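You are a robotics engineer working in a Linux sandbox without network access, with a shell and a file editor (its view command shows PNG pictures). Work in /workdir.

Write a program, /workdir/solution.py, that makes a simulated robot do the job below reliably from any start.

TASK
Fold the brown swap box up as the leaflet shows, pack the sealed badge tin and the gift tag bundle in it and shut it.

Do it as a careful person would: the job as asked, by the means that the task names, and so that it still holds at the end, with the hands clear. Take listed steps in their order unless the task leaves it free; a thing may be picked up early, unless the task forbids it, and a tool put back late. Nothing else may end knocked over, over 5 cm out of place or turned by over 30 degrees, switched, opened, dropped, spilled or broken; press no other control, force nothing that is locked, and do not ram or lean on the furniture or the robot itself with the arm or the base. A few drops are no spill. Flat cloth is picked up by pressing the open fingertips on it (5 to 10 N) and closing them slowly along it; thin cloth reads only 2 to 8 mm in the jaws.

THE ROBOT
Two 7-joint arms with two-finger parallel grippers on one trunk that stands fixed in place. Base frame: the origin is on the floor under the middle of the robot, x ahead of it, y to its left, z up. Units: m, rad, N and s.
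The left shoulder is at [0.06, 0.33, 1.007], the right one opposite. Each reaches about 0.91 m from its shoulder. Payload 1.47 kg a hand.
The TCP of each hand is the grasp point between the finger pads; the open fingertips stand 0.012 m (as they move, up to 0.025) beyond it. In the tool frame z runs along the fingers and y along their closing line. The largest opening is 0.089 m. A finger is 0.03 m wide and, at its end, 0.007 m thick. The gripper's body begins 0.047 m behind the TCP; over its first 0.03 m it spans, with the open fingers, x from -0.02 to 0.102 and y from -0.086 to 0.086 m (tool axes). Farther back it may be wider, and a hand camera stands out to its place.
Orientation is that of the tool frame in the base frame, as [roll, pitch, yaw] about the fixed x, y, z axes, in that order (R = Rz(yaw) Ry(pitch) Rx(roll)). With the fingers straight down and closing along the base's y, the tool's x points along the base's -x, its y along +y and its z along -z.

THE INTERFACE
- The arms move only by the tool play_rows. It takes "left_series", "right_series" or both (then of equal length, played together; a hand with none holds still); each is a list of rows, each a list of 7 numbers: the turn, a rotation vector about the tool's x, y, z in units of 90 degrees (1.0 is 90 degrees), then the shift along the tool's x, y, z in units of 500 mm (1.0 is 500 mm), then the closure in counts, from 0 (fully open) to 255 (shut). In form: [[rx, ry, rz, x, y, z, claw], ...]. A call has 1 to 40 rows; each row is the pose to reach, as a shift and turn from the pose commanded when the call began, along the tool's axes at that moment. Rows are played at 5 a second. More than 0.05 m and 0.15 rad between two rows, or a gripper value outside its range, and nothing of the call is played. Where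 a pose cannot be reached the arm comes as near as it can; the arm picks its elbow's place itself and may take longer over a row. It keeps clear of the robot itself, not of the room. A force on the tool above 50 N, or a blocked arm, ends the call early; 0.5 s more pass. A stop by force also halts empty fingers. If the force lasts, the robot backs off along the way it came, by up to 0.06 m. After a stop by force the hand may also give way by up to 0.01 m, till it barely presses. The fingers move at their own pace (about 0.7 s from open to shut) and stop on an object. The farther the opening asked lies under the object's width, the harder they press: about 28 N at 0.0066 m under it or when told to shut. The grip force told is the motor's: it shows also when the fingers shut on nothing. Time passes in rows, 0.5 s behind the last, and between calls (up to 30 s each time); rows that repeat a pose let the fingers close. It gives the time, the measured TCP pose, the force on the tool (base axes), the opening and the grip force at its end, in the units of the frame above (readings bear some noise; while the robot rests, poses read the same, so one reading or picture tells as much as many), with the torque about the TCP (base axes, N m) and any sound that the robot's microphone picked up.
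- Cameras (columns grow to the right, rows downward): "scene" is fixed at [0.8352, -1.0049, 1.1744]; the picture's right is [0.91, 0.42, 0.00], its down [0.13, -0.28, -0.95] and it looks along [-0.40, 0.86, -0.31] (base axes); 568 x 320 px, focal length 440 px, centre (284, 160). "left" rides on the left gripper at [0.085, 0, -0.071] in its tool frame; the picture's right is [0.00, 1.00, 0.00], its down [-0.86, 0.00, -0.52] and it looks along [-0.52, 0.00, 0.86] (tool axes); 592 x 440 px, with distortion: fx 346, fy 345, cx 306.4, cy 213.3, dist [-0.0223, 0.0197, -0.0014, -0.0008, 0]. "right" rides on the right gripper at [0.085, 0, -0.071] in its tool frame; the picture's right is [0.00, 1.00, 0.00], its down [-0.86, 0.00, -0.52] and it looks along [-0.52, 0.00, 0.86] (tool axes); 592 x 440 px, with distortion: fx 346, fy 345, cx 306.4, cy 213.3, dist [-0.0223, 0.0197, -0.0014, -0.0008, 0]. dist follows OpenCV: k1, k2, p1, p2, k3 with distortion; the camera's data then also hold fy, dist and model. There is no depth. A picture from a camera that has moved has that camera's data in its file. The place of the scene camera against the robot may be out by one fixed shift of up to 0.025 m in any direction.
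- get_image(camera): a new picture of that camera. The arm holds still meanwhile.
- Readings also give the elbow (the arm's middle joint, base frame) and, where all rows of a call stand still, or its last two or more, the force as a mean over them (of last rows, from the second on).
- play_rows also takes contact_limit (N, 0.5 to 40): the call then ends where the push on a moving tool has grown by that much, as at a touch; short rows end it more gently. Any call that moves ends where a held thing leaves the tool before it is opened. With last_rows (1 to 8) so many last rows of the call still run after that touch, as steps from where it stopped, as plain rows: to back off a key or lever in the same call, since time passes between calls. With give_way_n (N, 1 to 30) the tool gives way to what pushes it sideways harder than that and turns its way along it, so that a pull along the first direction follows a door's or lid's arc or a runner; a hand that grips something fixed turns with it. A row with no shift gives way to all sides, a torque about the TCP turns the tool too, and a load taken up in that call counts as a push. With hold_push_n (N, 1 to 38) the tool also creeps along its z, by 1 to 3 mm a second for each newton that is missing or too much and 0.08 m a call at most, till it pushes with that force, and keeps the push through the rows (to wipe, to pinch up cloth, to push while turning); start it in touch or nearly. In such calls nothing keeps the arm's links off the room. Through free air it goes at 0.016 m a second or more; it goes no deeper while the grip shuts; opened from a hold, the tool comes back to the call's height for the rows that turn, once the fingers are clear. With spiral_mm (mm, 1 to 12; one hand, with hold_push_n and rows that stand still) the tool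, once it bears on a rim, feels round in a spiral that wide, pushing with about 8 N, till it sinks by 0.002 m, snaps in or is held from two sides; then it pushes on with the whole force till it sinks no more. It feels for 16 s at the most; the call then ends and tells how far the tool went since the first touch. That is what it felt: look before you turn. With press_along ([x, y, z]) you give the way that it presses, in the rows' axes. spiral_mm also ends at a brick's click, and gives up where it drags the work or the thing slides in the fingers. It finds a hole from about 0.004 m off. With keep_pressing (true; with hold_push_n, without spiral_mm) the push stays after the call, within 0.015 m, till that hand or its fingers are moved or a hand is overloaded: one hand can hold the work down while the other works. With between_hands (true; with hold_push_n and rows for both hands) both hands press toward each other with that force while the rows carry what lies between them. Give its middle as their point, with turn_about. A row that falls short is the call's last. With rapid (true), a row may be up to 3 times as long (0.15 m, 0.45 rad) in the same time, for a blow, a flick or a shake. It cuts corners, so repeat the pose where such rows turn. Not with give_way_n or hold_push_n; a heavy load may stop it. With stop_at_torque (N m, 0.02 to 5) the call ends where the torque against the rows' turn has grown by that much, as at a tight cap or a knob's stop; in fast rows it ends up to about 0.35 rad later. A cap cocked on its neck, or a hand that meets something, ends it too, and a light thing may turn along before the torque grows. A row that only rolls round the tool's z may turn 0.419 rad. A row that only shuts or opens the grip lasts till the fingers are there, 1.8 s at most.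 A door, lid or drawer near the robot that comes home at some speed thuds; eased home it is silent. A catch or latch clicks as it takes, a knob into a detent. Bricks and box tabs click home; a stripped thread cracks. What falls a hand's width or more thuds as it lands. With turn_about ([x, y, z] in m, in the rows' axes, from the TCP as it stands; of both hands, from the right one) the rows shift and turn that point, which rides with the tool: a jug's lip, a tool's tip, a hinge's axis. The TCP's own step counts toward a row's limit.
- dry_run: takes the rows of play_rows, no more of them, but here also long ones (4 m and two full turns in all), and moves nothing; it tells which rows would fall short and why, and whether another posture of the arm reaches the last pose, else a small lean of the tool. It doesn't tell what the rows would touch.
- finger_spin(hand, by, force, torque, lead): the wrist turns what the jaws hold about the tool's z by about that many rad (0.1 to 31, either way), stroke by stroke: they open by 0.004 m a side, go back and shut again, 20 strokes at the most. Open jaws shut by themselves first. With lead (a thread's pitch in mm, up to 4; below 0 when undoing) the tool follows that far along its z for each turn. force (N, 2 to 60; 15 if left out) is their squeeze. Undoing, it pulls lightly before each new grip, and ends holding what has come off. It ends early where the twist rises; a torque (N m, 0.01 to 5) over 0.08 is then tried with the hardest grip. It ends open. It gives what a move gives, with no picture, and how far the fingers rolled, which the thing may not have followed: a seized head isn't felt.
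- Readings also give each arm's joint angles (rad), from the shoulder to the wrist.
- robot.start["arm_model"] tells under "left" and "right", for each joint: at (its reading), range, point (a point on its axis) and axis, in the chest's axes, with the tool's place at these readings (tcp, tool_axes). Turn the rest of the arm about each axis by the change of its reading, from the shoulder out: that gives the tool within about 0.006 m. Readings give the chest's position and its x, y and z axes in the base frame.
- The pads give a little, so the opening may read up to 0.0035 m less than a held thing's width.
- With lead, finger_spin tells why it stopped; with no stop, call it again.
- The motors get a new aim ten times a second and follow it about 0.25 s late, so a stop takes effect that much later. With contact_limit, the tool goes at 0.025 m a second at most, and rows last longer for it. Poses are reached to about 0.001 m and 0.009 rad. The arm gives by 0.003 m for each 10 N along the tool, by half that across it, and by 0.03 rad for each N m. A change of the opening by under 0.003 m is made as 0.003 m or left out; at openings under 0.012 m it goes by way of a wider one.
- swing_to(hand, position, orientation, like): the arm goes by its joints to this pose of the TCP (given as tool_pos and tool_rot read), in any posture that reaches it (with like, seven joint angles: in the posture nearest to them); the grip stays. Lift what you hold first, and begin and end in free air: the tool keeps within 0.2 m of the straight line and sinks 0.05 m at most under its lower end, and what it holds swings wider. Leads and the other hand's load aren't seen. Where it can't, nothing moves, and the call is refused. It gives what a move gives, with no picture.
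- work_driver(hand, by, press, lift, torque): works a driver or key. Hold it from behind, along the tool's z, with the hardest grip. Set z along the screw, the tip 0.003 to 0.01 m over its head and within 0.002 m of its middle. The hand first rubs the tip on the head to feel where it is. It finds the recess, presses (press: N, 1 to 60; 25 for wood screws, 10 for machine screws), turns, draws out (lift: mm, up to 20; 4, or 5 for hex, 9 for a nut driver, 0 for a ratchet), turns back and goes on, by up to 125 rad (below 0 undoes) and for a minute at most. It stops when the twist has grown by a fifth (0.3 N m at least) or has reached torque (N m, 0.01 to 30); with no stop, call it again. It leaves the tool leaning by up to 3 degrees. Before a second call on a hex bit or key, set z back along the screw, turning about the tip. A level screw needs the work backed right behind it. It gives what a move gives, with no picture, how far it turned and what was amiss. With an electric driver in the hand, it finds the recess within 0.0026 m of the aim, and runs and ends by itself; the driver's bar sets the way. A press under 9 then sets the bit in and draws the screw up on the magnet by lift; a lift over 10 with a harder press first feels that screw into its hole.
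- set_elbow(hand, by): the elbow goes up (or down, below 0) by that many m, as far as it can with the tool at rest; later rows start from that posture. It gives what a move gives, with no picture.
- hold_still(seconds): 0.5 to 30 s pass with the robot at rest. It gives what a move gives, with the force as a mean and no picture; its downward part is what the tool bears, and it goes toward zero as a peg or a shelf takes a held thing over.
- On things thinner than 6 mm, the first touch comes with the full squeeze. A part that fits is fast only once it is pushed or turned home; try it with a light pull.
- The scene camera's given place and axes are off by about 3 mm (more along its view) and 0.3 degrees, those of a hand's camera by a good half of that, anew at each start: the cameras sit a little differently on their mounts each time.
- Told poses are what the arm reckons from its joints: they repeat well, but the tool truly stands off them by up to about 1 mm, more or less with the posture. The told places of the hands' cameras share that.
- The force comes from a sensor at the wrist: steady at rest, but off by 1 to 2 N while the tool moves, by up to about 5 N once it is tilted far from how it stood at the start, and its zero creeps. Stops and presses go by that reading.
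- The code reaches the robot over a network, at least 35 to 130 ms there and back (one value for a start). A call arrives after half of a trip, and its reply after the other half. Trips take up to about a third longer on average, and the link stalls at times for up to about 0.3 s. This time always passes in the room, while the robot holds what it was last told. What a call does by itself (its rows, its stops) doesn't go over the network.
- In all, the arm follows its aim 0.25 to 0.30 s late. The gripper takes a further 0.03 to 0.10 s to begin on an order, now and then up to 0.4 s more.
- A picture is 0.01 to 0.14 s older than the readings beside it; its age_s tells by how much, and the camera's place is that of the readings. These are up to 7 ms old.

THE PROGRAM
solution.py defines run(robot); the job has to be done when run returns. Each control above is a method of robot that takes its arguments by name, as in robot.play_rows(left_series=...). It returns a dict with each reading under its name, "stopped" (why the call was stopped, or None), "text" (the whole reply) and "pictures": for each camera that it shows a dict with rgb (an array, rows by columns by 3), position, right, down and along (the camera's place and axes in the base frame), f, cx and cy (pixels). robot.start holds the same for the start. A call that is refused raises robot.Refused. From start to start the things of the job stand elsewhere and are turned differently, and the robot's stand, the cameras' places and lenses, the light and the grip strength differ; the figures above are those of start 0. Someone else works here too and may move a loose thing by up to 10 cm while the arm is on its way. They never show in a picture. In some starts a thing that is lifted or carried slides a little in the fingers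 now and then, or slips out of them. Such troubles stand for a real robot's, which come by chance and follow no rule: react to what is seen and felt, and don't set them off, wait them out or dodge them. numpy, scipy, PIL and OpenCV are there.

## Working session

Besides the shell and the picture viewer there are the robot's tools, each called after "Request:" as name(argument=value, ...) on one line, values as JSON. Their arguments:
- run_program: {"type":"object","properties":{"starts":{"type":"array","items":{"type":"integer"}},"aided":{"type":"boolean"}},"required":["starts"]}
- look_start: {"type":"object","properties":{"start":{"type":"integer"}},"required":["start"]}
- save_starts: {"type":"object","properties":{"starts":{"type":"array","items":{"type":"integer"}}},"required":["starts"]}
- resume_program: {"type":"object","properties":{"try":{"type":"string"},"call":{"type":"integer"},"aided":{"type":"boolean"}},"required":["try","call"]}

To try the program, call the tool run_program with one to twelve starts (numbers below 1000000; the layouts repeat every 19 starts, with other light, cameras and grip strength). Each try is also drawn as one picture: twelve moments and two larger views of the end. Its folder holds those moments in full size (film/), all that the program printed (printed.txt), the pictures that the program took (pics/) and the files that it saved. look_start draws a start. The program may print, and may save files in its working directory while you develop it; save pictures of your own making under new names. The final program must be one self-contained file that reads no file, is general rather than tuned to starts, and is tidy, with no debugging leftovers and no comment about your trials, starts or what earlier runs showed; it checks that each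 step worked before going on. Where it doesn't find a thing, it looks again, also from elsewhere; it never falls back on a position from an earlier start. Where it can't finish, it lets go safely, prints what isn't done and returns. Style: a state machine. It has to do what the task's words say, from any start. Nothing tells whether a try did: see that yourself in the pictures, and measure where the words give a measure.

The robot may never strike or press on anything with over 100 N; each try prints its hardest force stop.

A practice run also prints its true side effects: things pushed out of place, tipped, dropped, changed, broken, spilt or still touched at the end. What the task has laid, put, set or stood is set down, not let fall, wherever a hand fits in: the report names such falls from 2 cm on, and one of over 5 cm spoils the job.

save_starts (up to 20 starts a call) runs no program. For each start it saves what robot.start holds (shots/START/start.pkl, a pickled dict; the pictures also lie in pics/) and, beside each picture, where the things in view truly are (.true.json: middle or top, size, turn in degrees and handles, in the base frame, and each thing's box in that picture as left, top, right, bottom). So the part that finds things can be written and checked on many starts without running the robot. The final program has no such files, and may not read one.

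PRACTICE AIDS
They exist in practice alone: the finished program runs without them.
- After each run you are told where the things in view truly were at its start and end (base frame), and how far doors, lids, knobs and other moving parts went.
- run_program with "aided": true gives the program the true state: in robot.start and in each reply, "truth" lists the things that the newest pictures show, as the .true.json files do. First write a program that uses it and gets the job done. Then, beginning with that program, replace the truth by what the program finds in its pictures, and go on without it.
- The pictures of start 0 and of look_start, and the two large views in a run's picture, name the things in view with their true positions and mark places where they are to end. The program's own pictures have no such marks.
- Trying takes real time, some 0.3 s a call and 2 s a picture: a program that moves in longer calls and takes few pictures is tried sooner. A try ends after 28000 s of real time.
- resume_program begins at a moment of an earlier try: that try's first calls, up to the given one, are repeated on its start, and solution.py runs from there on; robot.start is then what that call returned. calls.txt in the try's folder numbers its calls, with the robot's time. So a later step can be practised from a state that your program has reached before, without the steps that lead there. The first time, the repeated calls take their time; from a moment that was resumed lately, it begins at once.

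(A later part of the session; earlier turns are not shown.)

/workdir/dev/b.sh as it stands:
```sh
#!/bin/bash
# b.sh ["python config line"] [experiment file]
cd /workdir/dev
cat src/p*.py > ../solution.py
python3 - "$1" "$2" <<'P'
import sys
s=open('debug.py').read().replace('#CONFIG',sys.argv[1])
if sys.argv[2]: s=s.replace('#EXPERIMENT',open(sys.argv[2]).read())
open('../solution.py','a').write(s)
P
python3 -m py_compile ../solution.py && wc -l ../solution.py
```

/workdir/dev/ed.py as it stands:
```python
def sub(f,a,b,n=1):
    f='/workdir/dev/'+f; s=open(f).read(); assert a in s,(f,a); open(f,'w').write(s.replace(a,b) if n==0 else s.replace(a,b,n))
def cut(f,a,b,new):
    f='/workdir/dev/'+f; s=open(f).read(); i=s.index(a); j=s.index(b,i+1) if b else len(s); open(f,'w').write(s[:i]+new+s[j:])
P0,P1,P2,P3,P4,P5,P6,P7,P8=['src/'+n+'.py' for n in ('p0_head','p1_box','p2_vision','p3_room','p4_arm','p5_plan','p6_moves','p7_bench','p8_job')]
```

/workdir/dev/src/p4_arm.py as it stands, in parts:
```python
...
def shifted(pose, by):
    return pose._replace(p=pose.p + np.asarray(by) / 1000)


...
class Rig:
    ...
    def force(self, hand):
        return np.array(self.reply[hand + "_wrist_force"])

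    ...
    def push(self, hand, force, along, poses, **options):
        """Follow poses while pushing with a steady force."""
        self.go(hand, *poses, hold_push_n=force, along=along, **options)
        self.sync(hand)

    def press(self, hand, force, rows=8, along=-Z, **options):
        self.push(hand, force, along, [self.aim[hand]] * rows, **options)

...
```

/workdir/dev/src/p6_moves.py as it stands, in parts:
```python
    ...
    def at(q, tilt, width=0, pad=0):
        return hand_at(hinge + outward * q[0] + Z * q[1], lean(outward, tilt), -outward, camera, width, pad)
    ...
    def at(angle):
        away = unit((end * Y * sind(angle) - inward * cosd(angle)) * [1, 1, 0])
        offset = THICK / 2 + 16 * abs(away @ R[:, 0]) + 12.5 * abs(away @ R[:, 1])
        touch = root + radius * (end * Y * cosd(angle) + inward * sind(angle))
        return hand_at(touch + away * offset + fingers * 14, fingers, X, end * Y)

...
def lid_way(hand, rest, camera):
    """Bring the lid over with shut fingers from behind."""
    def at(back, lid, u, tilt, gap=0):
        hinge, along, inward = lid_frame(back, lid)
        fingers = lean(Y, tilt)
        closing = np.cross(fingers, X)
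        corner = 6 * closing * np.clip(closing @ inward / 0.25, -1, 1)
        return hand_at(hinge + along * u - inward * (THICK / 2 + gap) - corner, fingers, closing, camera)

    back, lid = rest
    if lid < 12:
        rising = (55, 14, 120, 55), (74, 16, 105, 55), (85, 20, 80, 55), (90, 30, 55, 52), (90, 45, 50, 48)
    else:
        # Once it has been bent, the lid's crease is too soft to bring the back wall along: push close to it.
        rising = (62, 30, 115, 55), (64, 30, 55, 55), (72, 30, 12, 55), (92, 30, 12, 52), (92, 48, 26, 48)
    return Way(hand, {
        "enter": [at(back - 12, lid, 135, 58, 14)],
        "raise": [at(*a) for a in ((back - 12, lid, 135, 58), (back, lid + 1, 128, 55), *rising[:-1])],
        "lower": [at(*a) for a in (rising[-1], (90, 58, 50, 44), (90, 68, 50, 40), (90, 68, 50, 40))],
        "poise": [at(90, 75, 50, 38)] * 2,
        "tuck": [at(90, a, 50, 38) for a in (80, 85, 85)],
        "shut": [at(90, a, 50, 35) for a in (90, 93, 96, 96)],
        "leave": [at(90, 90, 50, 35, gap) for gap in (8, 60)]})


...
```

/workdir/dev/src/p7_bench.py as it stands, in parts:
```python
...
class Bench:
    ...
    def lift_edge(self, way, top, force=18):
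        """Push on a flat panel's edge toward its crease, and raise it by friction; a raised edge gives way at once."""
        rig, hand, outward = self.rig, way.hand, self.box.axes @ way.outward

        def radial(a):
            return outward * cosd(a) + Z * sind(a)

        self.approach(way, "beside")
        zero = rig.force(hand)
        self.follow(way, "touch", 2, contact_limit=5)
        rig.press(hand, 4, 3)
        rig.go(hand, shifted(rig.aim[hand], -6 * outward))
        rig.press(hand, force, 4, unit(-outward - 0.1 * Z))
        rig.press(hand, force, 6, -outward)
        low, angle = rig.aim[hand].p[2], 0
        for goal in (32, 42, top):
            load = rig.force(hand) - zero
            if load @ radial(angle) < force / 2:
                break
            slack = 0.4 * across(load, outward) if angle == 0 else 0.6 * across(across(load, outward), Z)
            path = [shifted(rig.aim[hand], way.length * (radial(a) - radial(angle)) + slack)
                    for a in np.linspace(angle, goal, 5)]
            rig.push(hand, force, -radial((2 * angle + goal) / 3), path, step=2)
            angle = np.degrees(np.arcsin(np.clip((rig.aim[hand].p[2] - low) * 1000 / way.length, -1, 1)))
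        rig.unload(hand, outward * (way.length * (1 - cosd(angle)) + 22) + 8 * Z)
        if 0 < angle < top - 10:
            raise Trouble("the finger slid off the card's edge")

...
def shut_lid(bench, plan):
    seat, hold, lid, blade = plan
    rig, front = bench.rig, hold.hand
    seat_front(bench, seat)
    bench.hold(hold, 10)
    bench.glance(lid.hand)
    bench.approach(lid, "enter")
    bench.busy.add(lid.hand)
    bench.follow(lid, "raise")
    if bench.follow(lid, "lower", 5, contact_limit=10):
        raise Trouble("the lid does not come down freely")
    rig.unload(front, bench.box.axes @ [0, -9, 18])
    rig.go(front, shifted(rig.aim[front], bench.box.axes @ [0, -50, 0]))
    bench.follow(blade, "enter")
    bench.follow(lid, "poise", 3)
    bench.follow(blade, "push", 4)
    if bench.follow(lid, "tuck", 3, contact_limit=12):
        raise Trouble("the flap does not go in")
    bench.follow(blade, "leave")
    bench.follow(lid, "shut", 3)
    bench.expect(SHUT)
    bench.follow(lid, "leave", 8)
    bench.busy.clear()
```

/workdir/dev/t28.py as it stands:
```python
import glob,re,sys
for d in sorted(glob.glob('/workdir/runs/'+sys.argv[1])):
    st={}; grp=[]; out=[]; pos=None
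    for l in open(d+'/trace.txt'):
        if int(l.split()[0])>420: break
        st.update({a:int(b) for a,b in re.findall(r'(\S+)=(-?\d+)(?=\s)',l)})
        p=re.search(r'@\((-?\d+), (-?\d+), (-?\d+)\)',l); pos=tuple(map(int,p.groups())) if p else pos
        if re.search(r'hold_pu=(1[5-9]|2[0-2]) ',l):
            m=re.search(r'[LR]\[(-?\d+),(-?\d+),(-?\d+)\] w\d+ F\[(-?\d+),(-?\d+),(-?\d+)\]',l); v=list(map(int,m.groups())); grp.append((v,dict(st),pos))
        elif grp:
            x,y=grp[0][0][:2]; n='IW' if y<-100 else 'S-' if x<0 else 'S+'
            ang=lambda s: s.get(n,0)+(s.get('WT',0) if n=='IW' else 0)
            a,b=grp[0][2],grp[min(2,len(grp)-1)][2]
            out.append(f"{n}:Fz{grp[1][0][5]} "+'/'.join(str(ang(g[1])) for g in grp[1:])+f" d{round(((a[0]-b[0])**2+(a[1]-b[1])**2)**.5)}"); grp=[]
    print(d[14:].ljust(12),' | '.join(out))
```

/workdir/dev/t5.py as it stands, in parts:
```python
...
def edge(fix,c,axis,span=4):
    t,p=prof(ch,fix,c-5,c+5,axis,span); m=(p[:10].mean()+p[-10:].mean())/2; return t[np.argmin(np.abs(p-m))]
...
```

Request:
run_program(starts=[37,47,40,41,43,45,46,48], aided=true)

```text
start 37: the program ran to its end; ended at 1227 s after 619 calls; force stops 0; side effects: none; picture: runs/085_start37/film.png
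truly, at the start (base frame, m): brown swap box middle [0.536, 0.009, 0.736], turned -31.0 degrees; sealed badge tin middle [0.719, -0.08, 0.743], turned -81.0 degrees; brown swap box inside top [0.537, 0.01, 0.738], turned -31.0 degrees; gift tag bundle middle [0.432, 0.191, 0.743], turned 62.0 degrees; brown swap box left lid wing middle [0.558, 0.221, 0.736], turned to 0.0 degrees (shut 90.0, open 0.0); brown swap box left back ear middle [0.501, 0.142, 0.736], turned to 0.0 degrees (shut 90.0, open 0.0); brown swap box inner wall middle [0.46, -0.118, 0.736], turned to 0.0 degrees (shut 90.0, open 0.0); brown swap box wall top middle [0.473, -0.097, 0.736], turned to 0.0 degrees (shut 90.0, open 0.0); brown swap box lid middle [0.633, 0.173, 0.736], turned to 0.0 degrees (shut 90.0, open 0.0); brown swap box front wall middle [0.486, -0.076, 0.736], turned to -0.0 degrees (shut 90.0, open 0.0); brown swap box left side middle [0.451, 0.059, 0.736], turned to 0.0 degrees (shut 90.0, open 0.0); brown swap box back wall middle [0.586, 0.093, 0.736], turned to -0.0 degrees (shut 90.0, open 0.0); brown swap box lid flap middle [0.678, 0.249, 0.736], turned to 0.0 degrees (shut 90.0, open 0.0); brown swap box left front ear middle [0.4, -0.028, 0.736], turned to -0.0 degrees (shut 90.0, open 0.0); brown swap box right front ear middle [0.569, -0.128, 0.736], turned to -0.0 degrees (shut 90.0, open 0.0); tape measure case middle [0.319, 0.007, 0.771], turned -30.0 degrees
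truly, at the end (base frame, m): brown swap box middle [0.535, 0.037, 0.736], turned 28.0 degrees; brown swap box inside top [0.534, 0.038, 0.738], turned 28.0 degrees
truly, parts that move: brown swap box left lid wing turns from 90 (shut) to 0 (open) degrees: 0 at the start, -0.3 to 163.7 on the way, 89.4 at the end; brown swap box left back ear turns from 90 (shut) to 0 (open) degrees: 0 at the start, -12.9 to 97.2 on the way, 89.4 at the end; brown swap box inner wall turns from 90 (shut) to 0 (open) degrees: 0 at the start, 0 to 124.5 on the way, 92.6 at the end; brown swap box wall top turns from 90 (shut) to 0 (open) degrees: 0 at the start, -0.4 to 88.3 on the way, 86.5 at the end; brown swap box lid turns from 90 (shut) to 0 (open) degrees: 0 at the start, -0.5 to 92.6 on the way, 92.6 at the end; brown swap box front wall turns from 90 (shut) to 0 (open) degrees: -0 at the start, -0.1 to 90.7 on the way, 89.3 at the end; brown swap box left side turns from 90 (shut) to 0 (open) degrees: 0 at the start, 0 to 141.3 on the way, 89.2 at the end; brown swap box back wall turns from 90 (shut) to 0 (open) degrees: -0 at the start, -1.3 to 90.6 on the way, 88.7 at the end
The try to shut the lid did not hold.
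The box is folded, packed and shut.

start 47: the program ran to its end; ended at 1313 s after 662 calls; force stops 0; side effects: none; picture: runs/085_start47/film.png
truly, at the start (base frame, m): brown swap box middle [0.412, -0.348, 0.736], turned -119.0 degrees; sealed badge tin middle [0.675, -0.509, 0.746], turned 61.0 degrees; brown swap box inside top [0.413, -0.349, 0.738], turned -119.0 degrees; gift tag bundle middle [0.469, -0.156, 0.743], turned -70.0 degrees; felt pen middle [0.544, -0.616, 0.86], turned -90.0 degrees; brown swap box right side middle [0.364, -0.434, 0.736], turned to 0.0 degrees (shut 90.0, open 0.0); felt pen middle [0.535, -0.668, 0.86], turned -90.0 degrees; tape measure case middle [0.28, -0.121, 0.771], turned -75.0 degrees; brown swap box right back ear middle [0.45, -0.481, 0.736], turned to 0.0 degrees (shut 90.0, open 0.0); brown swap box right front ear middle [0.276, -0.386, 0.737], turned to 0.0 degrees (shut 90.0, open 0.0); felt pen middle [0.596, -0.626, 0.86], turned -90.0 degrees; brown swap box left front ear middle [0.371, -0.214, 0.736], turned to -0.0 degrees (shut 90.0, open 0.0); black caddy cup middle [0.565, -0.647, 0.827], turned -90.0 degrees; felt pen middle [0.587, -0.677, 0.86], turned -90.0 degrees; brown swap box left side middle [0.459, -0.262, 0.736], turned to 0.0 degrees (shut 90.0, open 0.0); brown swap box back wall middle [0.498, -0.395, 0.736], turned to -0.0 degrees (shut 90.0, open 0.0)
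truly, at the end (base frame, m): brown swap box middle [0.546, -0.125, 0.736], turned 168.0 degrees; brown swap box inside top [0.546, -0.127, 0.738], turned 168.0 degrees; felt pen middle [0.544, -0.616, 0.86], turned -90.0 degrees; felt pen middle [0.535, -0.668, 0.86], turned -90.0 degrees; felt pen middle [0.596, -0.626, 0.86], turned -90.0 degrees; black caddy cup middle [0.565, -0.647, 0.827], turned -90.0 degrees; felt pen middle [0.587, -0.677, 0.86], turned -90.0 degrees; black caddy cup middle [0.537, -0.753, 0.827], turned -90.0 degrees; felt pen middle [0.651, -0.645, 0.86], turned -90.0 degrees; felt pen middle [0.641, -0.697, 0.86], turned -90.0 degrees; turning tool caddy basket middle [0.604, -0.714, 0.804], turned to -0.0 degrees (shut 0.0, open 360.0)
truly, parts that move: brown swap box right side turns from 90 (shut) to 0 (open) degrees: 0 at the start, 0 to 143.2 on the way, 89.5 at the end; brown swap box right back ear turns from 90 (shut) to 0 (open) degrees: 0 at the start, -17.3 to 97.4 on the way, 89.4 at the end; brown swap box right front ear turns from 90 (shut) to 0 (open) degrees: 0 at the start, -17.3 to 91 on the way, 89.5 at the end; brown swap box left front ear turns from 90 (shut) to 0 (open) degrees: -0 at the start, -10.9 to 91 on the way, 89.5 at the end; brown swap box left side turns from 90 (shut) to 0 (open) degrees: 0 at the start, 0 to 140.5 on the way, 89.5 at the end; brown swap box back wall turns from 90 (shut) to 0 (open) degrees: -0 at the start, -1.3 to 90.6 on the way, 88.4 at the end; brown swap box right lid wing turns from 90 (shut) to 0 (open) degrees: -0 at the start, -0 to 172 on the way, 94.6 at the end; brown swap box front wall turns from 90 (shut) to 0 (open) degrees: -0 at the start, -0.1 to 90.8 on the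 way, 89.3 at the end
Trying to pack the tin: the fingers missed the tin
The box is folded, packed and shut.

start 40: the program ran to its end; ended at 1377 s after 678 calls; force stops 0; side effects: none; picture: runs/085_start40/film.png
truly, at the start (base frame, m): brown swap box middle [0.6, 0.011, 0.736], turned -30.0 degrees; sealed badge tin middle [0.878, -0.064, 0.743], turned 90.0 degrees; brown swap box inside top [0.601, 0.012, 0.738], turned -30.0 degrees; gift tag bundle middle [0.476, 0.162, 0.743], turned -24.0 degrees; brown swap box inner wall middle [0.526, -0.117, 0.736], turned to 0.0 degrees (shut 90.0, open 0.0); tape measure case middle [0.389, 0.007, 0.771], turned -30.0 degrees; brown swap box wall top middle [0.538, -0.096, 0.736], turned to 0.0 degrees (shut 90.0, open 0.0); brown swap box left front ear middle [0.465, -0.027, 0.736], turned to -0.0 degrees (shut 90.0, open 0.0); brown swap box front wall middle [0.551, -0.074, 0.736], turned to -0.0 degrees (shut 90.0, open 0.0); brown swap box right front ear middle [0.635, -0.125, 0.736], turned to -0.0 degrees (shut 90.0, open 0.0); brown swap box left side middle [0.515, 0.06, 0.736], turned to 0.0 degrees (shut 90.0, open 0.0); brown swap box left back ear middle [0.564, 0.144, 0.736], turned to 0.0 degrees (shut 90.0, open 0.0); brown swap box right side middle [0.685, -0.038, 0.736], turned to 0.0 degrees (shut 90.0, open 0.0); brown swap box left lid wing middle [0.62, 0.223, 0.736], turned to 0.0 degrees (shut 90.0, open 0.0); brown swap box back wall middle [0.649, 0.096, 0.736], turned to -0.0 degrees (shut 90.0, open 0.0); brown swap box right back ear middle [0.733, 0.046, 0.736], turned to 0.0 degrees (shut 90.0, open 0.0)
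truly, at the end (base frame, m): brown swap box inside top [0.542, 0.025, 0.738], turned 7.0 degrees
truly, parts that move: brown swap box inner wall turns from 90 (shut) to 0 (open) degrees: 0 at the start, 0 to 129.4 on the way, 94.4 at the end; brown swap box wall top turns from 90 (shut) to 0 (open) degrees: 0 at the start, -0.9 to 86.4 on the way, 84.6 at the end; brown swap box left front ear turns from 90 (shut) to 0 (open) degrees: -0 at the start, -14.3 to 90.9 on the way, 89.5 at the end; brown swap box front wall turns from 90 (shut) to 0 (open) degrees: -0 at the start, -0.1 to 90.7 on the way, 89.3 at the end; brown swap box right front ear turns from 90 (shut) to 0 (open) degrees: -0 at the start, -7.7 to 90.9 on the way, 89.5 at the end; brown swap box left side turns from 90 (shut) to 0 (open) degrees: 0 at the start, 0 to 142.1 on the way, 89.4 at the end; brown swap box left back ear turns from 90 (shut) to 0 (open) degrees: 0 at the start, -14.3 to 99 on the way, 89.4 at the end; brown swap box right side turns from 90 (shut) to 0 (open) degrees: 0 at the start, 0 to 138.8 on the way, 89.4 at the end
Trying to fold the left side up: the finger slid off the card's edge
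Trying to fold the left side up: the finger slid off the card's edge
Trying to fold the left side up: the finger slid off the card's edge
The box is folded, packed and shut.

start 41: the program ran to its end; ended at 1355 s after 659 calls; force stops 0; side effects: none; picture: runs/085_start41/film.png
truly, at the start (base frame, m): brown swap box middle [0.555, 0.085, 0.736], turned -27.0 degrees; sealed badge tin middle [0.729, -0.003, 0.743], turned 114.0 degrees; brown swap box inside top [0.556, 0.087, 0.738], turned -27.0 degrees; gift tag bundle middle [0.499, 0.278, 0.745], turned 62.0 degrees; brown swap box inner wall middle [0.487, -0.046, 0.736], turned to -0.0 degrees (shut 90.0, open 0.0); brown swap box wall top middle [0.499, -0.024, 0.736], turned to -0.0 degrees (shut 90.0, open 0.0); tape measure case middle [0.354, 0.042, 0.771], turned -30.0 degrees; brown swap box front wall middle [0.51, -0.002, 0.736], turned to -0.0 degrees (shut 90.0, open 0.0); brown swap box left front ear middle [0.422, 0.042, 0.736], turned to -0.0 degrees (shut 90.0, open 0.0); brown swap box right front ear middle [0.596, -0.049, 0.736], turned to -0.0 degrees (shut 90.0, open 0.0); brown swap box left back ear middle [0.514, 0.217, 0.736], turned to -0.0 degrees (shut 90.0, open 0.0); brown swap box left side middle [0.468, 0.131, 0.736], turned to -0.0 degrees (shut 90.0, open 0.0); brown swap box left lid wing middle [0.567, 0.298, 0.736], turned to -0.0 degrees (shut 90.0, open 0.0); brown swap box right side middle [0.642, 0.04, 0.736], turned to 0.0 degrees (shut 90.0, open 0.0); brown swap box back wall middle [0.601, 0.173, 0.736], turned to -0.0 degrees (shut 90.0, open 0.0); brown swap box lid middle [0.644, 0.255, 0.736], turned to 0.0 degrees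 (shut 90.0, open 0.0)
truly, at the end (base frame, m): brown swap box middle [0.621, -0.004, 0.736], turned 27.0 degrees; brown swap box inside top [0.62, -0.003, 0.738], turned 27.0 degrees
truly, parts that move: brown swap box inner wall turns from 90 (shut) to 0 (open) degrees: -0 at the start, -0 to 114.9 on the way, 91.8 at the end; brown swap box wall top turns from 90 (shut) to 0 (open) degrees: -0 at the start, -0 to 88.6 on the way, 87.3 at the end; brown swap box front wall turns from 90 (shut) to 0 (open) degrees: -0 at the start, -0.1 to 90.7 on the way, 89.3 at the end; brown swap box left front ear turns from 90 (shut) to 0 (open) degrees: -0 at the start, -16 to 91 on the way, 89.5 at the end; brown swap box right front ear turns from 90 (shut) to 0 (open) degrees: -0 at the start, -7.3 to 91 on the way, 89.5 at the end; brown swap box left back ear turns from 90 (shut) to 0 (open) degrees: -0 at the start, -16 to 92.4 on the way, 89.3 at the end; brown swap box left side turns from 90 (shut) to 0 (open) degrees: -0 at the start, -0 to 142.7 on the way, 89.3 at the end; brown swap box left lid wing turns from 90 (shut) to 0 (open) degrees: -0 at the start, -0 to 162.9 on the way, 89.1 at the end
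Trying to pack the tin: stopped in row 6 (right hand): the held thing left the tool; the commanded pose is now
The box is folded, packed and shut.

start 43: the program ran to its end; ended at 1285 s after 643 calls; force stops 0; side effects: none; picture: runs/085_start43/film.png
truly, at the start (base frame, m): brown swap box middle [0.606, 0.158, 0.736], turned -22.0 degrees; sealed badge tin middle [0.838, -0.064, 0.743], turned 157.0 degrees; brown swap box inside top [0.606, 0.16, 0.738], turned -22.0 degrees; gift tag bundle middle [0.639, 0.344, 0.746], turned 30.0 degrees; brown swap box left back ear middle [0.55, 0.285, 0.737], turned to 0.0 degrees (shut 90.0, open 0.0); brown swap box left lid wing middle [0.595, 0.371, 0.736], turned to 0.0 degrees (shut 90.0, open 0.0); tape measure case middle [0.389, 0.077, 0.771], turned -30.0 degrees; brown swap box left side middle [0.514, 0.194, 0.736], turned to 0.0 degrees (shut 90.0, open 0.0); brown swap box inner wall middle [0.551, 0.021, 0.736], turned to 0.0 degrees (shut 90.0, open 0.0); brown swap box wall top middle [0.56, 0.043, 0.736], turned to -0.0 degrees (shut 90.0, open 0.0); brown swap box lid middle [0.676, 0.336, 0.736], turned to 0.0 degrees (shut 90.0, open 0.0); brown swap box back wall middle [0.642, 0.249, 0.736], turned to -0.0 degrees (shut 90.0, open 0.0); brown swap box left front ear middle [0.478, 0.101, 0.736], turned to 0.0 degrees (shut 90.0, open 0.0); brown swap box front wall middle [0.569, 0.067, 0.736], turned to -0.0 degrees (shut 90.0, open 0.0); brown swap box lid flap middle [0.708, 0.418, 0.736], turned to 0.0 degrees (shut 90.0, open 0.0); brown swap box right front ear middle [0.66, 0.029, 0.736], turned to -0.0 degrees (shut 90.0, open 0.0)
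truly, at the end (base frame, m): brown swap box inside top [0.559, 0.056, 0.738], turned 15.0 degrees
truly, parts that move: brown swap box left back ear turns from 90 (shut) to 0 (open) degrees: 0 at the start, -15 to 95.6 on the way, 89.5 at the end; brown swap box left lid wing turns from 90 (shut) to 0 (open) degrees: 0 at the start, 0 to 164.3 on the way, 89.5 at the end; brown swap box left side turns from 90 (shut) to 0 (open) degrees: 0 at the start, 0 to 142.4 on the way, 89.3 at the end; brown swap box inner wall turns from 90 (shut) to 0 (open) degrees: 0 at the start, 0 to 135.4 on the way, 94.5 at the end; brown swap box wall top turns from 90 (shut) to 0 (open) degrees: -0 at the start, -1.2 to 86.3 on the way, 84.5 at the end; brown swap box lid turns from 90 (shut) to 0 (open) degrees: 0 at the start, -0.4 to 93 on the way, 93 at the end; brown swap box back wall turns from 90 (shut) to 0 (open) degrees: -0 at the start, -1.6 to 90.6 on the way, 89.1 at the end; brown swap box left front ear turns from 90 (shut) to 0 (open) degrees: 0 at the start, -15 to 90.7 on the way, 89.5 at the end
The box is folded, packed and shut.

start 45: the program ran to its end; ended at 1218 s after 600 calls; force stops 0; side effects: none; picture: runs/085_start45/film.png
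truly, at the start (base frame, m): brown swap box middle [0.599, -0.119, 0.737], turned -32.0 degrees; sealed badge tin middle [0.828, -0.063, 0.743], turned -57.0 degrees; brown swap box inside top [0.6, -0.117, 0.738], turned -32.0 degrees; gift tag bundle middle [0.621, 0.287, 0.743], turned -26.0 degrees; brown swap box left front ear middle [0.463, -0.151, 0.737], turned to -0.0 degrees (shut 90.0, open 0.0); brown swap box inner wall middle [0.52, -0.243, 0.737], turned to 0.0 degrees (shut 90.0, open 0.0); brown swap box wall top middle [0.533, -0.223, 0.737], turned to -0.0 degrees (shut 90.0, open 0.0); brown swap box front wall middle [0.547, -0.202, 0.737], turned to -0.2 degrees (shut 90.0, open 0.0); brown swap box left side middle [0.516, -0.066, 0.737], turned to -0.0 degrees (shut 90.0, open 0.0); tape measure case middle [0.319, 0.007, 0.771], turned -30.0 degrees; brown swap box right front ear middle [0.628, -0.256, 0.737], turned to -0.0 degrees (shut 90.0, open 0.0); brown swap box left back ear middle [0.569, 0.016, 0.737], turned to 0.0 degrees (shut 90.0, open 0.0); brown swap box right side middle [0.682, -0.171, 0.737], turned to -0.0 degrees (shut 90.0, open 0.0); brown swap box back wall middle [0.652, -0.036, 0.737], turned to 0.0 degrees (shut 90.0, open 0.0); brown swap box left lid wing middle [0.629, 0.092, 0.737], turned to 0.0 degrees (shut 90.0, open 0.0); brown swap box right back ear middle [0.734, -0.089, 0.737], turned to 0.0 degrees (shut 90.0, open 0.0)
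truly, at the end (base frame, m): brown swap box middle [0.59, -0.039, 0.736], turned 20.0 degrees; brown swap box inside top [0.589, -0.037, 0.738], turned 20.0 degrees
truly, parts that move: brown swap box left front ear turns from 90 (shut) to 0 (open) degrees: -0 at the start, -14.5 to 90.9 on the way, 89.5 at the end; brown swap box inner wall turns from 90 (shut) to 0 (open) degrees: 0 at the start, 0 to 113.8 on the way, 91 at the end; brown swap box wall top turns from 90 (shut) to 0 (open) degrees: -0 at the start, -0.5 to 88.1 on the way, 88 at the end; brown swap box front wall turns from 90 (shut) to 0 (open) degrees: -0.2 at the start, -0.2 to 90.7 on the way, 89.3 at the end; brown swap box left side turns from 90 (shut) to 0 (open) degrees: -0 at the start, -0 to 142 on the way, 89.3 at the end; brown swap box right front ear turns from 90 (shut) to 0 (open) degrees: -0 at the start, -8 to 90.9 on the way, 89.5 at the end; brown swap box left back ear turns from 90 (shut) to 0 (open) degrees: 0 at the start, -14.4 to 92.4 on the way, 89.4 at the end; brown swap box right side turns from 90 (shut) to 0 (open) degrees: -0 at the start, -0 to 139 on the way, 89.3 at the end
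The box is folded, packed and shut.

start 46: the program ran to its end; ended at 1284 s after 622 calls; force stops 0; side effects: none; picture: runs/085_start46/film.png
truly, at the start (base frame, m): brown swap box middle [0.525, 0.1, 0.736], turned -39.0 degrees; sealed badge tin middle [0.788, -0.113, 0.743], turned 87.0 degrees; brown swap box inside top [0.526, 0.102, 0.738], turned -39.0 degrees; gift tag bundle middle [0.622, 0.253, 0.746], turned -51.0 degrees; brown swap box inner wall middle [0.432, -0.014, 0.736], turned to 0.0 degrees (shut 90.0, open 0.0); brown swap box right front ear middle [0.538, -0.039, 0.736], turned to -0.0 degrees (shut 90.0, open 0.0); tape measure case middle [0.319, 0.007, 0.771], turned -30.0 degrees; brown swap box wall top middle [0.447, 0.005, 0.736], turned to 0.0 degrees (shut 90.0, open 0.0); brown swap box front wall middle [0.463, 0.024, 0.736], turned to -0.0 degrees (shut 90.0, open 0.0); brown swap box left back ear middle [0.51, 0.238, 0.737], turned to 0.0 degrees (shut 90.0, open 0.0); brown swap box left lid wing middle [0.578, 0.307, 0.736], turned to 0.0 degrees (shut 90.0, open 0.0); brown swap box left side middle [0.449, 0.162, 0.736], turned to 0.0 degrees (shut 90.0, open 0.0); brown swap box left front ear middle [0.386, 0.084, 0.736], turned to 0.0 degrees (shut 90.0, open 0.0); brown swap box back wall middle [0.587, 0.177, 0.736], turned to -0.0 degrees (shut 90.0, open 0.0); brown swap box right side middle [0.601, 0.039, 0.736], turned to -0.0 degrees (shut 90.0, open 0.0); brown swap box lid middle [0.645, 0.249, 0.736], turned to 0.0 degrees (shut 90.0, open 0.0)
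truly, at the end (base frame, m): brown swap box middle [0.577, 0.083, 0.736], turned 21.0 degrees; brown swap box inside top [0.576, 0.085, 0.738], turned 21.0 degrees
truly, parts that move: brown swap box inner wall turns from 90 (shut) to 0 (open) degrees: 0 at the start, 0 to 135.7 on the way, 95.2 at the end; brown swap box right front ear turns from 90 (shut) to 0 (open) degrees: -0 at the start, -7.1 to 90.9 on the way, 89.5 at the end; brown swap box wall top turns from 90 (shut) to 0 (open) degrees: 0 at the start, -1.1 to 85.7 on the way, 83.8 at the end; brown swap box front wall turns from 90 (shut) to 0 (open) degrees: -0 at the start, -0.1 to 90.8 on the way, 89.3 at the end; brown swap box left back ear turns from 90 (shut) to 0 (open) degrees: 0 at the start, -16.5 to 94.5 on the way, 89.5 at the end; brown swap box left lid wing turns from 90 (shut) to 0 (open) degrees: 0 at the start, -0.1 to 172 on the way, 95 at the end; brown swap box left side turns from 90 (shut) to 0 (open) degrees: 0 at the start, 0 to 142.8 on the way, 89.3 at the end; brown swap box left front ear turns from 90 (shut) to 0 (open) degrees: 0 at the start, -16.5 to 90.9 on the way, 89.5 at the end
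Trying to pack the tin: the fingers missed the tin
The box is folded, packed and shut.

start 48: the program ran to its end; ended at 1230 s after 632 calls; force stops 1, the hardest at 50 N; side effects: none; picture: runs/085_start48/film.png
truly, at the start (base frame, m): brown swap box middle [0.553, 0.015, 0.736], turned -22.0 degrees; sealed badge tin middle [0.817, 0.031, 0.743], turned -119.0 degrees; brown swap box inside top [0.554, 0.016, 0.738], turned -22.0 degrees; gift tag bundle middle [0.451, 0.208, 0.743], turned -78.0 degrees; brown swap box inner wall middle [0.498, -0.122, 0.736], turned to 0.0 degrees (shut 90.0, open 0.0); brown swap box wall top middle [0.507, -0.099, 0.736], turned to 0.0 degrees (shut 90.0, open 0.0); brown swap box front wall middle [0.517, -0.076, 0.736], turned to -0.0 degrees (shut 90.0, open 0.0); brown swap box left front ear middle [0.425, -0.042, 0.736], turned to -0.0 degrees (shut 90.0, open 0.0); brown swap box left back ear middle [0.499, 0.142, 0.736], turned to 0.0 degrees (shut 90.0, open 0.0); brown swap box right front ear middle [0.607, -0.115, 0.736], turned to -0.0 degrees (shut 90.0, open 0.0); brown swap box left lid wing middle [0.544, 0.228, 0.736], turned to 0.0 degrees (shut 90.0, open 0.0); brown swap box left side middle [0.462, 0.051, 0.736], turned to 0.0 degrees (shut 90.0, open 0.0); tape measure case middle [0.319, 0.007, 0.771], turned -30.0 degrees; brown swap box back wall middle [0.59, 0.106, 0.736], turned to -0.0 degrees (shut 90.0, open 0.0); brown swap box lid middle [0.625, 0.192, 0.736], turned to 0.0 degrees (shut 90.0, open 0.0); brown swap box right side middle [0.644, -0.022, 0.736], turned to 0.0 degrees (shut 90.0, open 0.0)
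truly, at the end (base frame, m): brown swap box middle [0.529, 0.039, 0.736], turned 29.0 degrees; brown swap box inside top [0.528, 0.04, 0.738], turned 29.0 degrees
truly, parts that move: brown swap box inner wall turns from 90 (shut) to 0 (open) degrees: 0 at the start, 0 to 125.5 on the way, 93.8 at the end; brown swap box wall top turns from 90 (shut) to 0 (open) degrees: 0 at the start, -0.5 to 87.1 on the way, 85.2 at the end; brown swap box front wall turns from 90 (shut) to 0 (open) degrees: -0 at the start, -0.1 to 90.7 on the way, 89.3 at the end; brown swap box left front ear turns from 90 (shut) to 0 (open) degrees: -0 at the start, -15.2 to 90.9 on the way, 89.5 at the end; brown swap box left back ear turns from 90 (shut) to 0 (open) degrees: 0 at the start, -15.2 to 101 on the way, 89.5 at the end; brown swap box right front ear turns from 90 (shut) to 0 (open) degrees: -0 at the start, -8.2 to 90.9 on the way, 89.5 at the end; brown swap box left lid wing turns from 90 (shut) to 0 (open) degrees: 0 at the start, 0 to 165.8 on the way, 89.6 at the end; brown swap box left side turns from 90 (shut) to 0 (open) degrees: 0 at the start, 0 to 142.5 on the way, 89.3 at the end
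Trying to roll the inner wall in: stopped in row 3 (left hand): the force on the tool passed its limit at 50 N
The box is folded, packed and shut.
```

```bash
cd /workdir; cp -r dev/src dev/src_085; grep -h final runs/085_*/log.txt | sed 's/.*FW=/FW=/'; python3 dev/t28.py '085_start40' 2>&1 | tail -2; cd runs; grep -B9 -m1 "slid off" 085_start40/log.txt | cut -c1-120; grep -A14 "== shut" 085_start37/log.txt | head -16 | cut -c1-130; for s in 46 47; do grep -B3 -A3 "missed the tin" 085_start$s/log.txt | cut -c1-120; done
```

```text
FW=89 WT=86 IW=93 BW=89 LID=93 W-=89 W+=93 FL=87 t=1227
FW=89 WT=85 IW=94 BW=88 LID=94 W-=90 W+=94 FL=86 t=1377
FW=89 WT=87 IW=92 BW=88 LID=94 W-=89 W+=94 FL=86 t=1355
FW=89 WT=84 IW=94 BW=89 LID=93 W-=90 W+=94 FL=87 t=1285
FW=89 WT=88 IW=91 BW=88 LID=94 W-=89 W+=94 FL=86 t=1218
FW=89 WT=84 IW=95 BW=89 LID=93 W-=95 W+=94 FL=87 t=1284
FW=89 WT=85 IW=94 BW=88 LID=94 W-=94 W+=95 FL=86 t=1313
FW=89 WT=85 IW=94 BW=89 LID=93 W-=90 W+=94 FL=87 t=1230
085_start40  S-:Fz13 0/0 d12 | S-:Fz13 0/5 d12 | S-:Fz12 5/37/67 d11 | S+:Fz1 0/37/47/57 d0 | IW:Fz9 0/37/47/79 d4
[14] survey m=1.00 (0.600,0.012,330) [-0.  1.]
[14] == fold the left side up  t=31
[22]   see l8 m=1.00 err(-0.6,2.2,0.4)
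Trying to fold the left side up: the finger slid off the card's edge
[538] == shut the lid  t=1063
[551]     r down [-1, -1, 1] off(-2,2,-0)
[554]   see l81 m=0.90 err(-1.0,2.2,-0.4)
[558]     l raise [-1, 2, 1] BE-=90 BE+=90 BW=91 LID=24 off(-1,2,-0)
[559]     l lower [0, 2, 0] LID=60 off(-1,2,-0)
[562]     r enter [-1, -1, 0] off(-2,3,-0)
[563]     l poise [0, 1, 1] LID=68 off(-2,3,-0)
[564]     r push [0, -4, 0] LID=63 FL=93 off(-2,3,-0)
[565]     l tuck [-2, 3, 6] LID=73 FL=109 off(-2,3,-0)
[566]     r leave [0, -1, 0] LID=76 FL=93 off(-2,3,-0)
[567]     l shut [-3, 6, 18] off(-2,4,-0)
[568]     l leave [0, 0, -1] BW=74 LID=57 FL=55 off(-2,7,-0)
[578]   see l82+r83 m=0.95 err(-1.0,2.2,0.1) BW 54/50 LID 38/42 FL 76/55
The try to shut the lid did not hold.
[578] == shut the lid  t=1143
[581]    agreement 0.87
[544]     sight ([-2.0, -0.0], 0, 2)
[544]     cost 5 0r:carry{reach: 3}
[546]     sight ([-58.0, 38.0], 0, 20)
Trying to pack the tin: the fingers missed the tin
[548] == recover 
[557]   see r78+l79 m=0.98 err(-0.5,0.6,-0.5)
[557] == pack the tin  t=1154
[577]   transfer tin right tilt 0 cost 0.0 [ 0.364 -0.572] 263 -> [ 0.573 -0.133] 258 (0s)
[582]     sight ([-1.0, 1.0], 0, 2)
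[584]     sight None
Trying to pack the tin: the fingers missed the tin
[586] == recover off(2,-1,0)
[595]   see r87+l88 m=0.95 err(1.4,-1.3,0.5) BE- 94/86
[595] == pack the tin  t=1193
```

```bash
cd /workdir/runs; awk '$1>=20 && $1<=33' 085_start40/trace.txt | cut -c1-130; echo; grep -n "S-=" 085_start40/trace.txt | head -4 | cut -c1-130;  echo; awk '$1>=560 && $1<=568' 085_start37/trace.txt | cut -c1-140; echo; c=$(grep -m1 "l tuck" 085_start43/log.txt | grep -o "^\[[0-9]*" | tr -d '['); awk -v c=$c '$1>=c-3 && $1<=c+2' 085_start43/trace.txt | cut -c1-140; grep -h " tuck\| push \[" 08[45]_*/log.txt | sed 's/^\[[0-9]*\] *//; s/off.*//' | paste - - | cut -c1-110
```

```text
20 play hold_pu=36 keep_pr=True R[0,-34,5] w0 F[-7,-10,36]  @(603, 12, -30) 
21 swin  L[-149,-35,224] w89 F[0,0,0] r[0,-34,5] w0 F[-7,-10,36]  
23 swin  L[-126,16,128] w89 F[0,0,0] r[0,-35,5] w0 F[-6,-9,35]  
24 play  L[-126,16,120] w60 F[0,0,0] r[0,-35,5] w0 F[-7,-10,35]  
25 play  L[-99,17,10] w60 F[0,0,0] r[0,-35,5] w0 F[-7,-9,36]  
26 play contact=5 L[-98,17,3] w60 F[0,1,2] r[0,-34,6] w0 F[-6,-9,35]  stopped in row 7 (left hand): the force 
27 play hold_pu=4 L[-98,17,3] w60 F[0,2,5] r[0,-34,6] w0 F[-6,-9,35]  
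28 play  L[-94,17,3] w61 F[-3,0,6] r[1,-34,6] w0 F[-6,-9,35]  
29 play hold_pu=18 L[-88,16,2] w64 F[-14,1,13] r[0,-34,6] w0 F[-5,-8,34]  
30 play hold_pu=18 L[-87,17,2] w64 F[-17,1,13] r[0,-34,6] w0 F[-3,-7,34]  @(606, 12, -30) 
31 play hold_pu=18 L[-58,14,24] w60 F[0,0,0] r[-2,-34,6] w0 F[2,-5,36]  @(614, 8, -32) 
32 play  L[-87,13,32] w60 F[0,0,0] r[-2,-34,6] w0 F[3,-5,35]  
33 play  L[-88,14,39] w82 F[0,0,0] r[-2,-34,6] w0 F[3,-5,35]  

50:62 play hold_pu=18 L[-72,13,25] w60 F[0,0,0] r[-1,-35,6] w0 F[4,-5,35] S-=5 @(612, -2, -34) 
77:93 play hold_pu=18 L[-80,16,24] w62 F[-15,4,5] r[-2,-34,6] w0 F[3,-5,35] S-=37 @(609, -13, -36) 
78:94 play hold_pu=18 L[-63,15,29] w60 F[-6,0,2] r[-2,-34,6] w0 F[3,-6,36] S-=67 
79:95 play  L[-93,13,37] w59 F[0,0,0] r[-2,-34,6] w0 F[3,-6,36] S-=31 

560 play  l[-2,29,71] w0 F[0,1,0] R[-2,-75,60] w0 F[-1,0,0]  
561 play  l[-2,29,71] w0 F[-1,1,0] R[-2,-125,61] w0 F[-1,0,0]  
562 play  l[-2,29,70] w0 F[0,0,1] R[-2,-125,64] w0 F[-1,-1,0]  
563 play  L[-1,27,65] w0 F[0,1,1] r[-2,-124,64] w0 F[-1,0,0] LID=68 
564 play  l[-1,28,68] w0 F[-2,6,6] R[-2,-78,52] w0 F[0,-4,0] LID=63 FL=93 
565 play contact=12 L[-1,25,60] w0 F[-2,3,6] r[-2,-76,52] w0 F[-1,-4,0] LID=73 FL=109 
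566 play  l[-1,25,58] w0 F[0,2,3] R[-2,-112,59] w0 F[0,-1,0] LID=76 FL=93 
567 play  L[-1,24,57] w0 F[-3,6,18] r[-3,-111,59] w0 F[0,-1,0]  @(532, 40, 28) 
568 play  L[-2,29,111] w0 F[0,0,-1] r[-2,-108,59] w0 F[0,-1,0] BE-=88 BE+=88 BW=74 LID=57 FL=55 @(533, 37, 28) 

626 play  l[-2,26,70] w0 F[2,0,-1] R[-1,-126,63] w0 F[0,0,0]  
627 play  L[-3,25,64] w0 F[2,0,-1] r[-2,-126,63] w0 F[0,0,0] LID=72 
628 play  l[-3,26,66] w0 F[0,4,4] R[-2,-78,50] w0 F[0,-3,0] LID=68 FL=101 
629 play contact=12 L[-3,23,59] w0 F[0,2,5] r[-3,-78,50] w0 F[1,-3,0] LID=77 FL=108 
630 play  l[-3,23,56] w0 F[2,1,1] R[-3,-114,57] w0 F[0,0,0] LID=82 FL=95 
631 play  L[-3,23,47] w0 F[1,0,2] r[-2,-113,57] w0 F[0,0,0] LID=92 FL=88 @(559, 54, 15) 
r push [1, -3, 0] LID=70 FL=99	l tuck [-1, 3, 8] LID=77 FL=102 
r push [1, -2, 0] LID=69 FL=98 	l tuck [-2, 3, 7] LID=78 FL=101 
l push [0, -3, -1] LID=70 FL=101 	r tuck [2, 2, 8] LID=78 FL=106 
l push [-2, -3, 0] FL=97 	r tuck [4, 3, 8] LID=79 FL=102 
l push [0, -4, 0] FL=97 	r tuck [2, 3, 7] LID=82 
r push [1, -3, -1] FL=96 	l tuck [-2, 3, 8] LID=78 FL=102 
r push [0, -4, 0] LID=63 FL=93 	l tuck [-2, 3, 6] LID=73 FL=109 
r push [0, -3, 0] LID=68 FL=101 	l tuck [-1, 3, 6] LID=78 FL=104 
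r push [1, -2, 0] LID=69 FL=100	l tuck [-1, 4, 6] LID=78 FL=103
r push [1, -3, 0] LID=69 FL=96	l tuck [-1, 3, 6] LID=77 FL=101
r push [0, -3, 0] LID=68 FL=101 	l tuck [0, 2, 5] LID=77 FL=108 
r push [0, -3, 1] LID=68 FL=99 	l tuck [0, 3, 8] LID=77 FL=105 
r push [1, -1, 0] LID=69 FL=103 	l tuck [-3, 4, 8] LID=78 FL=107 
l push [0, -2, 0] LID=71 FL=99	r tuck [1, 3, 8] LID=80 
r push [0, -3, 0] LID=68 FL=100 	l tuck [0, 3, 9] LID=78 FL=104 
```

```bash
cd /workdir/dev; python3 - <<'P'
exec(open('ed.py').read())
sub(P7,'''        rig.press(hand, force, 6, -outward)
''','''        # The arm gives under the push and may bear on the table, whose friction would take the push off the edge.
        relief = 0.3 * max(0, (rig.force(hand) - zero)[2] - 3) * Z
        rig.push(hand, force, -outward, [shifted(rig.aim[hand], relief)] * 8)
''')
sub(P6,'''"tuck": [at(90, a, 50, 38) for a in (80, 85, 85)],
        "shut": [at(90, a, 50, 35) for a in (90, 93, 96, 96)],''','''"tuck": [at(90, a, 50, 38) for a in (80, 85, 88, 91, 91)],
        "shut": [at(90, a, 50, 35) for a in (93, 96, 96)],''')
sub(P7,'''"tuck", 3, contact_limit=12)''','''"tuck", 3, contact_limit=20)''')
P
./b.sh "RESUME=('085_start40',14); ONCE=True; STEPS=5"; cat last.sh
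```

```text
2449 ../solution.py
#!/bin/bash
# last.sh [log lines] [trace lines]
cd /workdir/runs; d=$(ls -d [0-9]*_start* | tail -1); echo $d; cut -c1-150 $d/log.txt | tail -${1:-12}; [ -n "$2" ] && grep -v " swin " $d/trace.txt | tail -$2 | cut -c1-160; true
```

Request:
resume_program(try="085_start40", call=14, aided=true)

```text
start 40: the program ran to its end; ended at 69 s after 18 calls; force stops 0; side effects: swap box is still touched; picture: runs/086_start40/film.png
truly, at the start (base frame, m): brown swap box middle [0.6, 0.011, 0.736], turned -30.0 degrees; sealed badge tin middle [0.878, -0.064, 0.743], turned 90.0 degrees; brown swap box inside top [0.601, 0.012, 0.738], turned -30.0 degrees; gift tag bundle middle [0.476, 0.162, 0.743], turned -24.0 degrees; brown swap box inner wall middle [0.526, -0.117, 0.736], turned to 0.0 degrees (shut 90.0, open 0.0); tape measure case middle [0.389, 0.007, 0.771], turned -30.0 degrees; brown swap box wall top middle [0.538, -0.096, 0.736], turned to 0.0 degrees (shut 90.0, open 0.0); brown swap box left front ear middle [0.465, -0.027, 0.736], turned to -0.0 degrees (shut 90.0, open 0.0); brown swap box front wall middle [0.551, -0.074, 0.736], turned to -0.0 degrees (shut 90.0, open 0.0); brown swap box right front ear middle [0.635, -0.125, 0.736], turned to -0.0 degrees (shut 90.0, open 0.0); brown swap box left side middle [0.515, 0.06, 0.736], turned to 0.0 degrees (shut 90.0, open 0.0); brown swap box left back ear middle [0.564, 0.144, 0.736], turned to 0.0 degrees (shut 90.0, open 0.0); brown swap box right side middle [0.685, -0.038, 0.736], turned to 0.0 degrees (shut 90.0, open 0.0); brown swap box left lid wing middle [0.62, 0.223, 0.736], turned to 0.0 degrees (shut 90.0, open 0.0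); brown swap box back wall middle [0.649, 0.096, 0.736], turned to -0.0 degrees (shut 90.0, open 0.0); brown swap box right back ear middle [0.733, 0.046, 0.736], turned to 0.0 degrees (shut 90.0, open 0.0)
truly, at the end (base frame, m): brown swap box middle [0.614, 0.008, 0.736], turned -32.0 degrees; sealed badge tin middle [0.878, -0.064, 0.743], turned 90.0 degrees; brown swap box inside top [0.614, 0.009, 0.738], turned -32.0 degrees; gift tag bundle middle [0.476, 0.162, 0.743], turned -24.0 degrees; brown swap box front wall middle [0.561, -0.075, 0.737], turned to 0.1 degrees (shut 90.0, open 0.0); brown swap box left side middle [0.53, 0.06, 0.738], turned to 4.8 degrees (shut 90.0, open 0.0); brown swap box wall top middle [0.548, -0.096, 0.737], turned to -0.0 degrees (shut 90.0, open 0.0); brown swap box inner wall middle [0.535, -0.117, 0.737], turned to -0.0 degrees (shut 90.0, open 0.0); brown swap box left back ear middle [0.583, 0.143, 0.738], turned to 0.0 degrees (shut 90.0, open 0.0); brown swap box right front ear middle [0.643, -0.129, 0.737], turned to 0.0 degrees (shut 90.0, open 0.0); brown swap box left front ear middle [0.477, -0.025, 0.738], turned to 0.1 degrees (shut 90.0, open 0.0); brown swap box right side middle [0.697, -0.044, 0.737], turned to 0.0 degrees (shut 90.0, open 0.0); brown swap box back wall middle [0.666, 0.091, 0.736], turned to 0.0 degrees (shut 90.0, open 0.0); tape measure case middle [0.389, 0.007, 0.771], turned -30.0 degrees; brown swap box right back ear middle [0.748, 0.039, 0.737], turned to 0.0 degrees (shut 90.0, open 0.0); brown swap box left lid wing middle [0.642, 0.219, 0.737], turned to 0.0 degrees (shut 90.0, open 0.0)
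truly, parts that move: brown swap box inner wall turns from 90 (shut) to 0 (open) degrees: 0 at the start, 0 to 0 on the way, -0 at the end; brown swap box wall top turns from 90 (shut) to 0 (open) degrees: 0 at the start, 0 to 0 on the way, -0 at the end; brown swap box left front ear turns from 90 (shut) to 0 (open) degrees: -0 at the start, -0 to 0.1 on the way, 0.1 at the end; brown swap box front wall turns from 90 (shut) to 0 (open) degrees: -0 at the start, -0 to 0.1 on the way, 0.1 at the end; brown swap box right front ear turns from 90 (shut) to 0 (open) degrees: -0 at the start, -0 to -0 on the way, 0 at the end; brown swap box left side turns from 90 (shut) to 0 (open) degrees: 0 at the start, 0 to 4.8 on the way, 4.8 at the end; brown swap box left back ear turns from 90 (shut) to 0 (open) degrees: 0 at the start, 0 to 0 on the way, 0 at the end; brown swap box right side turns from 90 (shut) to 0 (open) degrees: 0 at the start, 0 to 0 on the way, 0 at the end
Trying to fold the left side up: the finger slid off the card's edge
```

```bash
cd /workdir/dev; ./last.sh 1 8; cd ../runs; for r in 085_start43 085_start47; do n=$(grep -n -m1 "hold_pu=18" $r/trace.txt | cut -d: -f1); sed -n "$((n-1)),$((n+3))p" $r/trace.txt | cut -c1-125; echo; done
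```

```text
086_start40
[32] stop off(-12,-0,3)
25 play  L[-99,17,11] w60 F[0,0,0] r[1,-34,5] w0 F[-6,-9,34]  
26 play contact=5 L[-98,16,3] w60 F[0,0,1] r[2,-34,6] w0 F[-6,-9,33]  stopped in row 7 (left hand): the force 
27 play hold_pu=4 L[-98,16,3] w60 F[0,-1,4] r[2,-34,6] w0 F[-7,-10,36]  
28 play  L[-94,17,3] w61 F[-3,0,6] r[1,-34,6] w0 F[-7,-10,36]  
29 play hold_pu=18 L[-87,16,2] w63 F[-13,0,11] r[1,-34,6] w0 F[-5,-8,35]  @(604, 12, -30) 
30 play hold_pu=18 L[-88,16,2] w64 F[-17,2,8] r[1,-34,6] w0 F[-1,-6,34]  @(608, 11, -31) 
31 play hold_pu=18 L[-70,14,28] w60 F[0,0,0] r[0,-34,6] w0 F[4,-4,35] S-=5 @(614, 8, -32) 
32 play  L[-101,12,35] w60 F[0,0,0] r[0,-34,6] w0 F[4,-4,35]  
96 play  l[0,35,6] w0 F[-4,4,35] R[-93,-12,3] w61 F[-3,0,5]  
97 play hold_pu=18 l[0,35,6] w0 F[-5,4,36] R[-87,-12,3] w64 F[-15,-3,11]  
98 play hold_pu=18 l[-1,35,6] w0 F[-1,3,34] R[-87,-12,2] w64 F[-17,-4,11]  @(583, 69, 11) 
99 play hold_pu=18 l[-1,35,6] w0 F[6,2,35] R[-82,-13,23] w63 F[-16,-2,3] S-=28 @(590, 71, 13) 
100 play hold_pu=18 l[-1,35,6] w0 F[7,2,35] R[-71,-13,35] w63 F[-13,-1,8] S-=50 

95 play  l[1,-38,6] w0 F[-5,-9,34] R[-94,14,3] w60 F[-3,0,3]  
96 play hold_pu=18 l[0,-38,6] w0 F[-2,-8,35] R[-88,14,3] w62 F[-11,3,1]  @(434, -311, -123) 
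97 play hold_pu=18 l[-1,-38,6] w0 F[2,-5,35] R[-87,13,4] w63 F[-15,4,-1] S-=2 @(431, -316, -124) 
98 play hold_pu=18 l[-2,-38,6] w0 F[5,-4,35] R[-78,14,29] w63 F[-15,1,5] S-=37 @(429, -319, -125) 
99 play hold_pu=18 l[-2,-38,6] w0 F[5,-4,35] R[-73,14,33] w64 F[-15,-2,9] S-=46 
```

```bash
cd /workdir/dev; python3 - <<'P'
exec(open('ed.py').read())
cut(P7,'''        # The arm gives under the push''','''        low, angle = rig.aim''','''        # The arm gives under the push and may bear on the table, whose friction would take the push off the edge.
        for _ in range(4):
            relief = 0.4 * max(0, (rig.force(hand) - zero)[2] - 2) * Z
            rig.push(hand, force, -outward, [shifted(rig.aim[hand], relief)] * 8)
            if (rig.force(hand) - zero)[2] < 5:
                break
''')
P
./b.sh "RESUME=('085_start40',14); ONCE=True; STEPS=5"
```

```text
2452 ../solution.py
```

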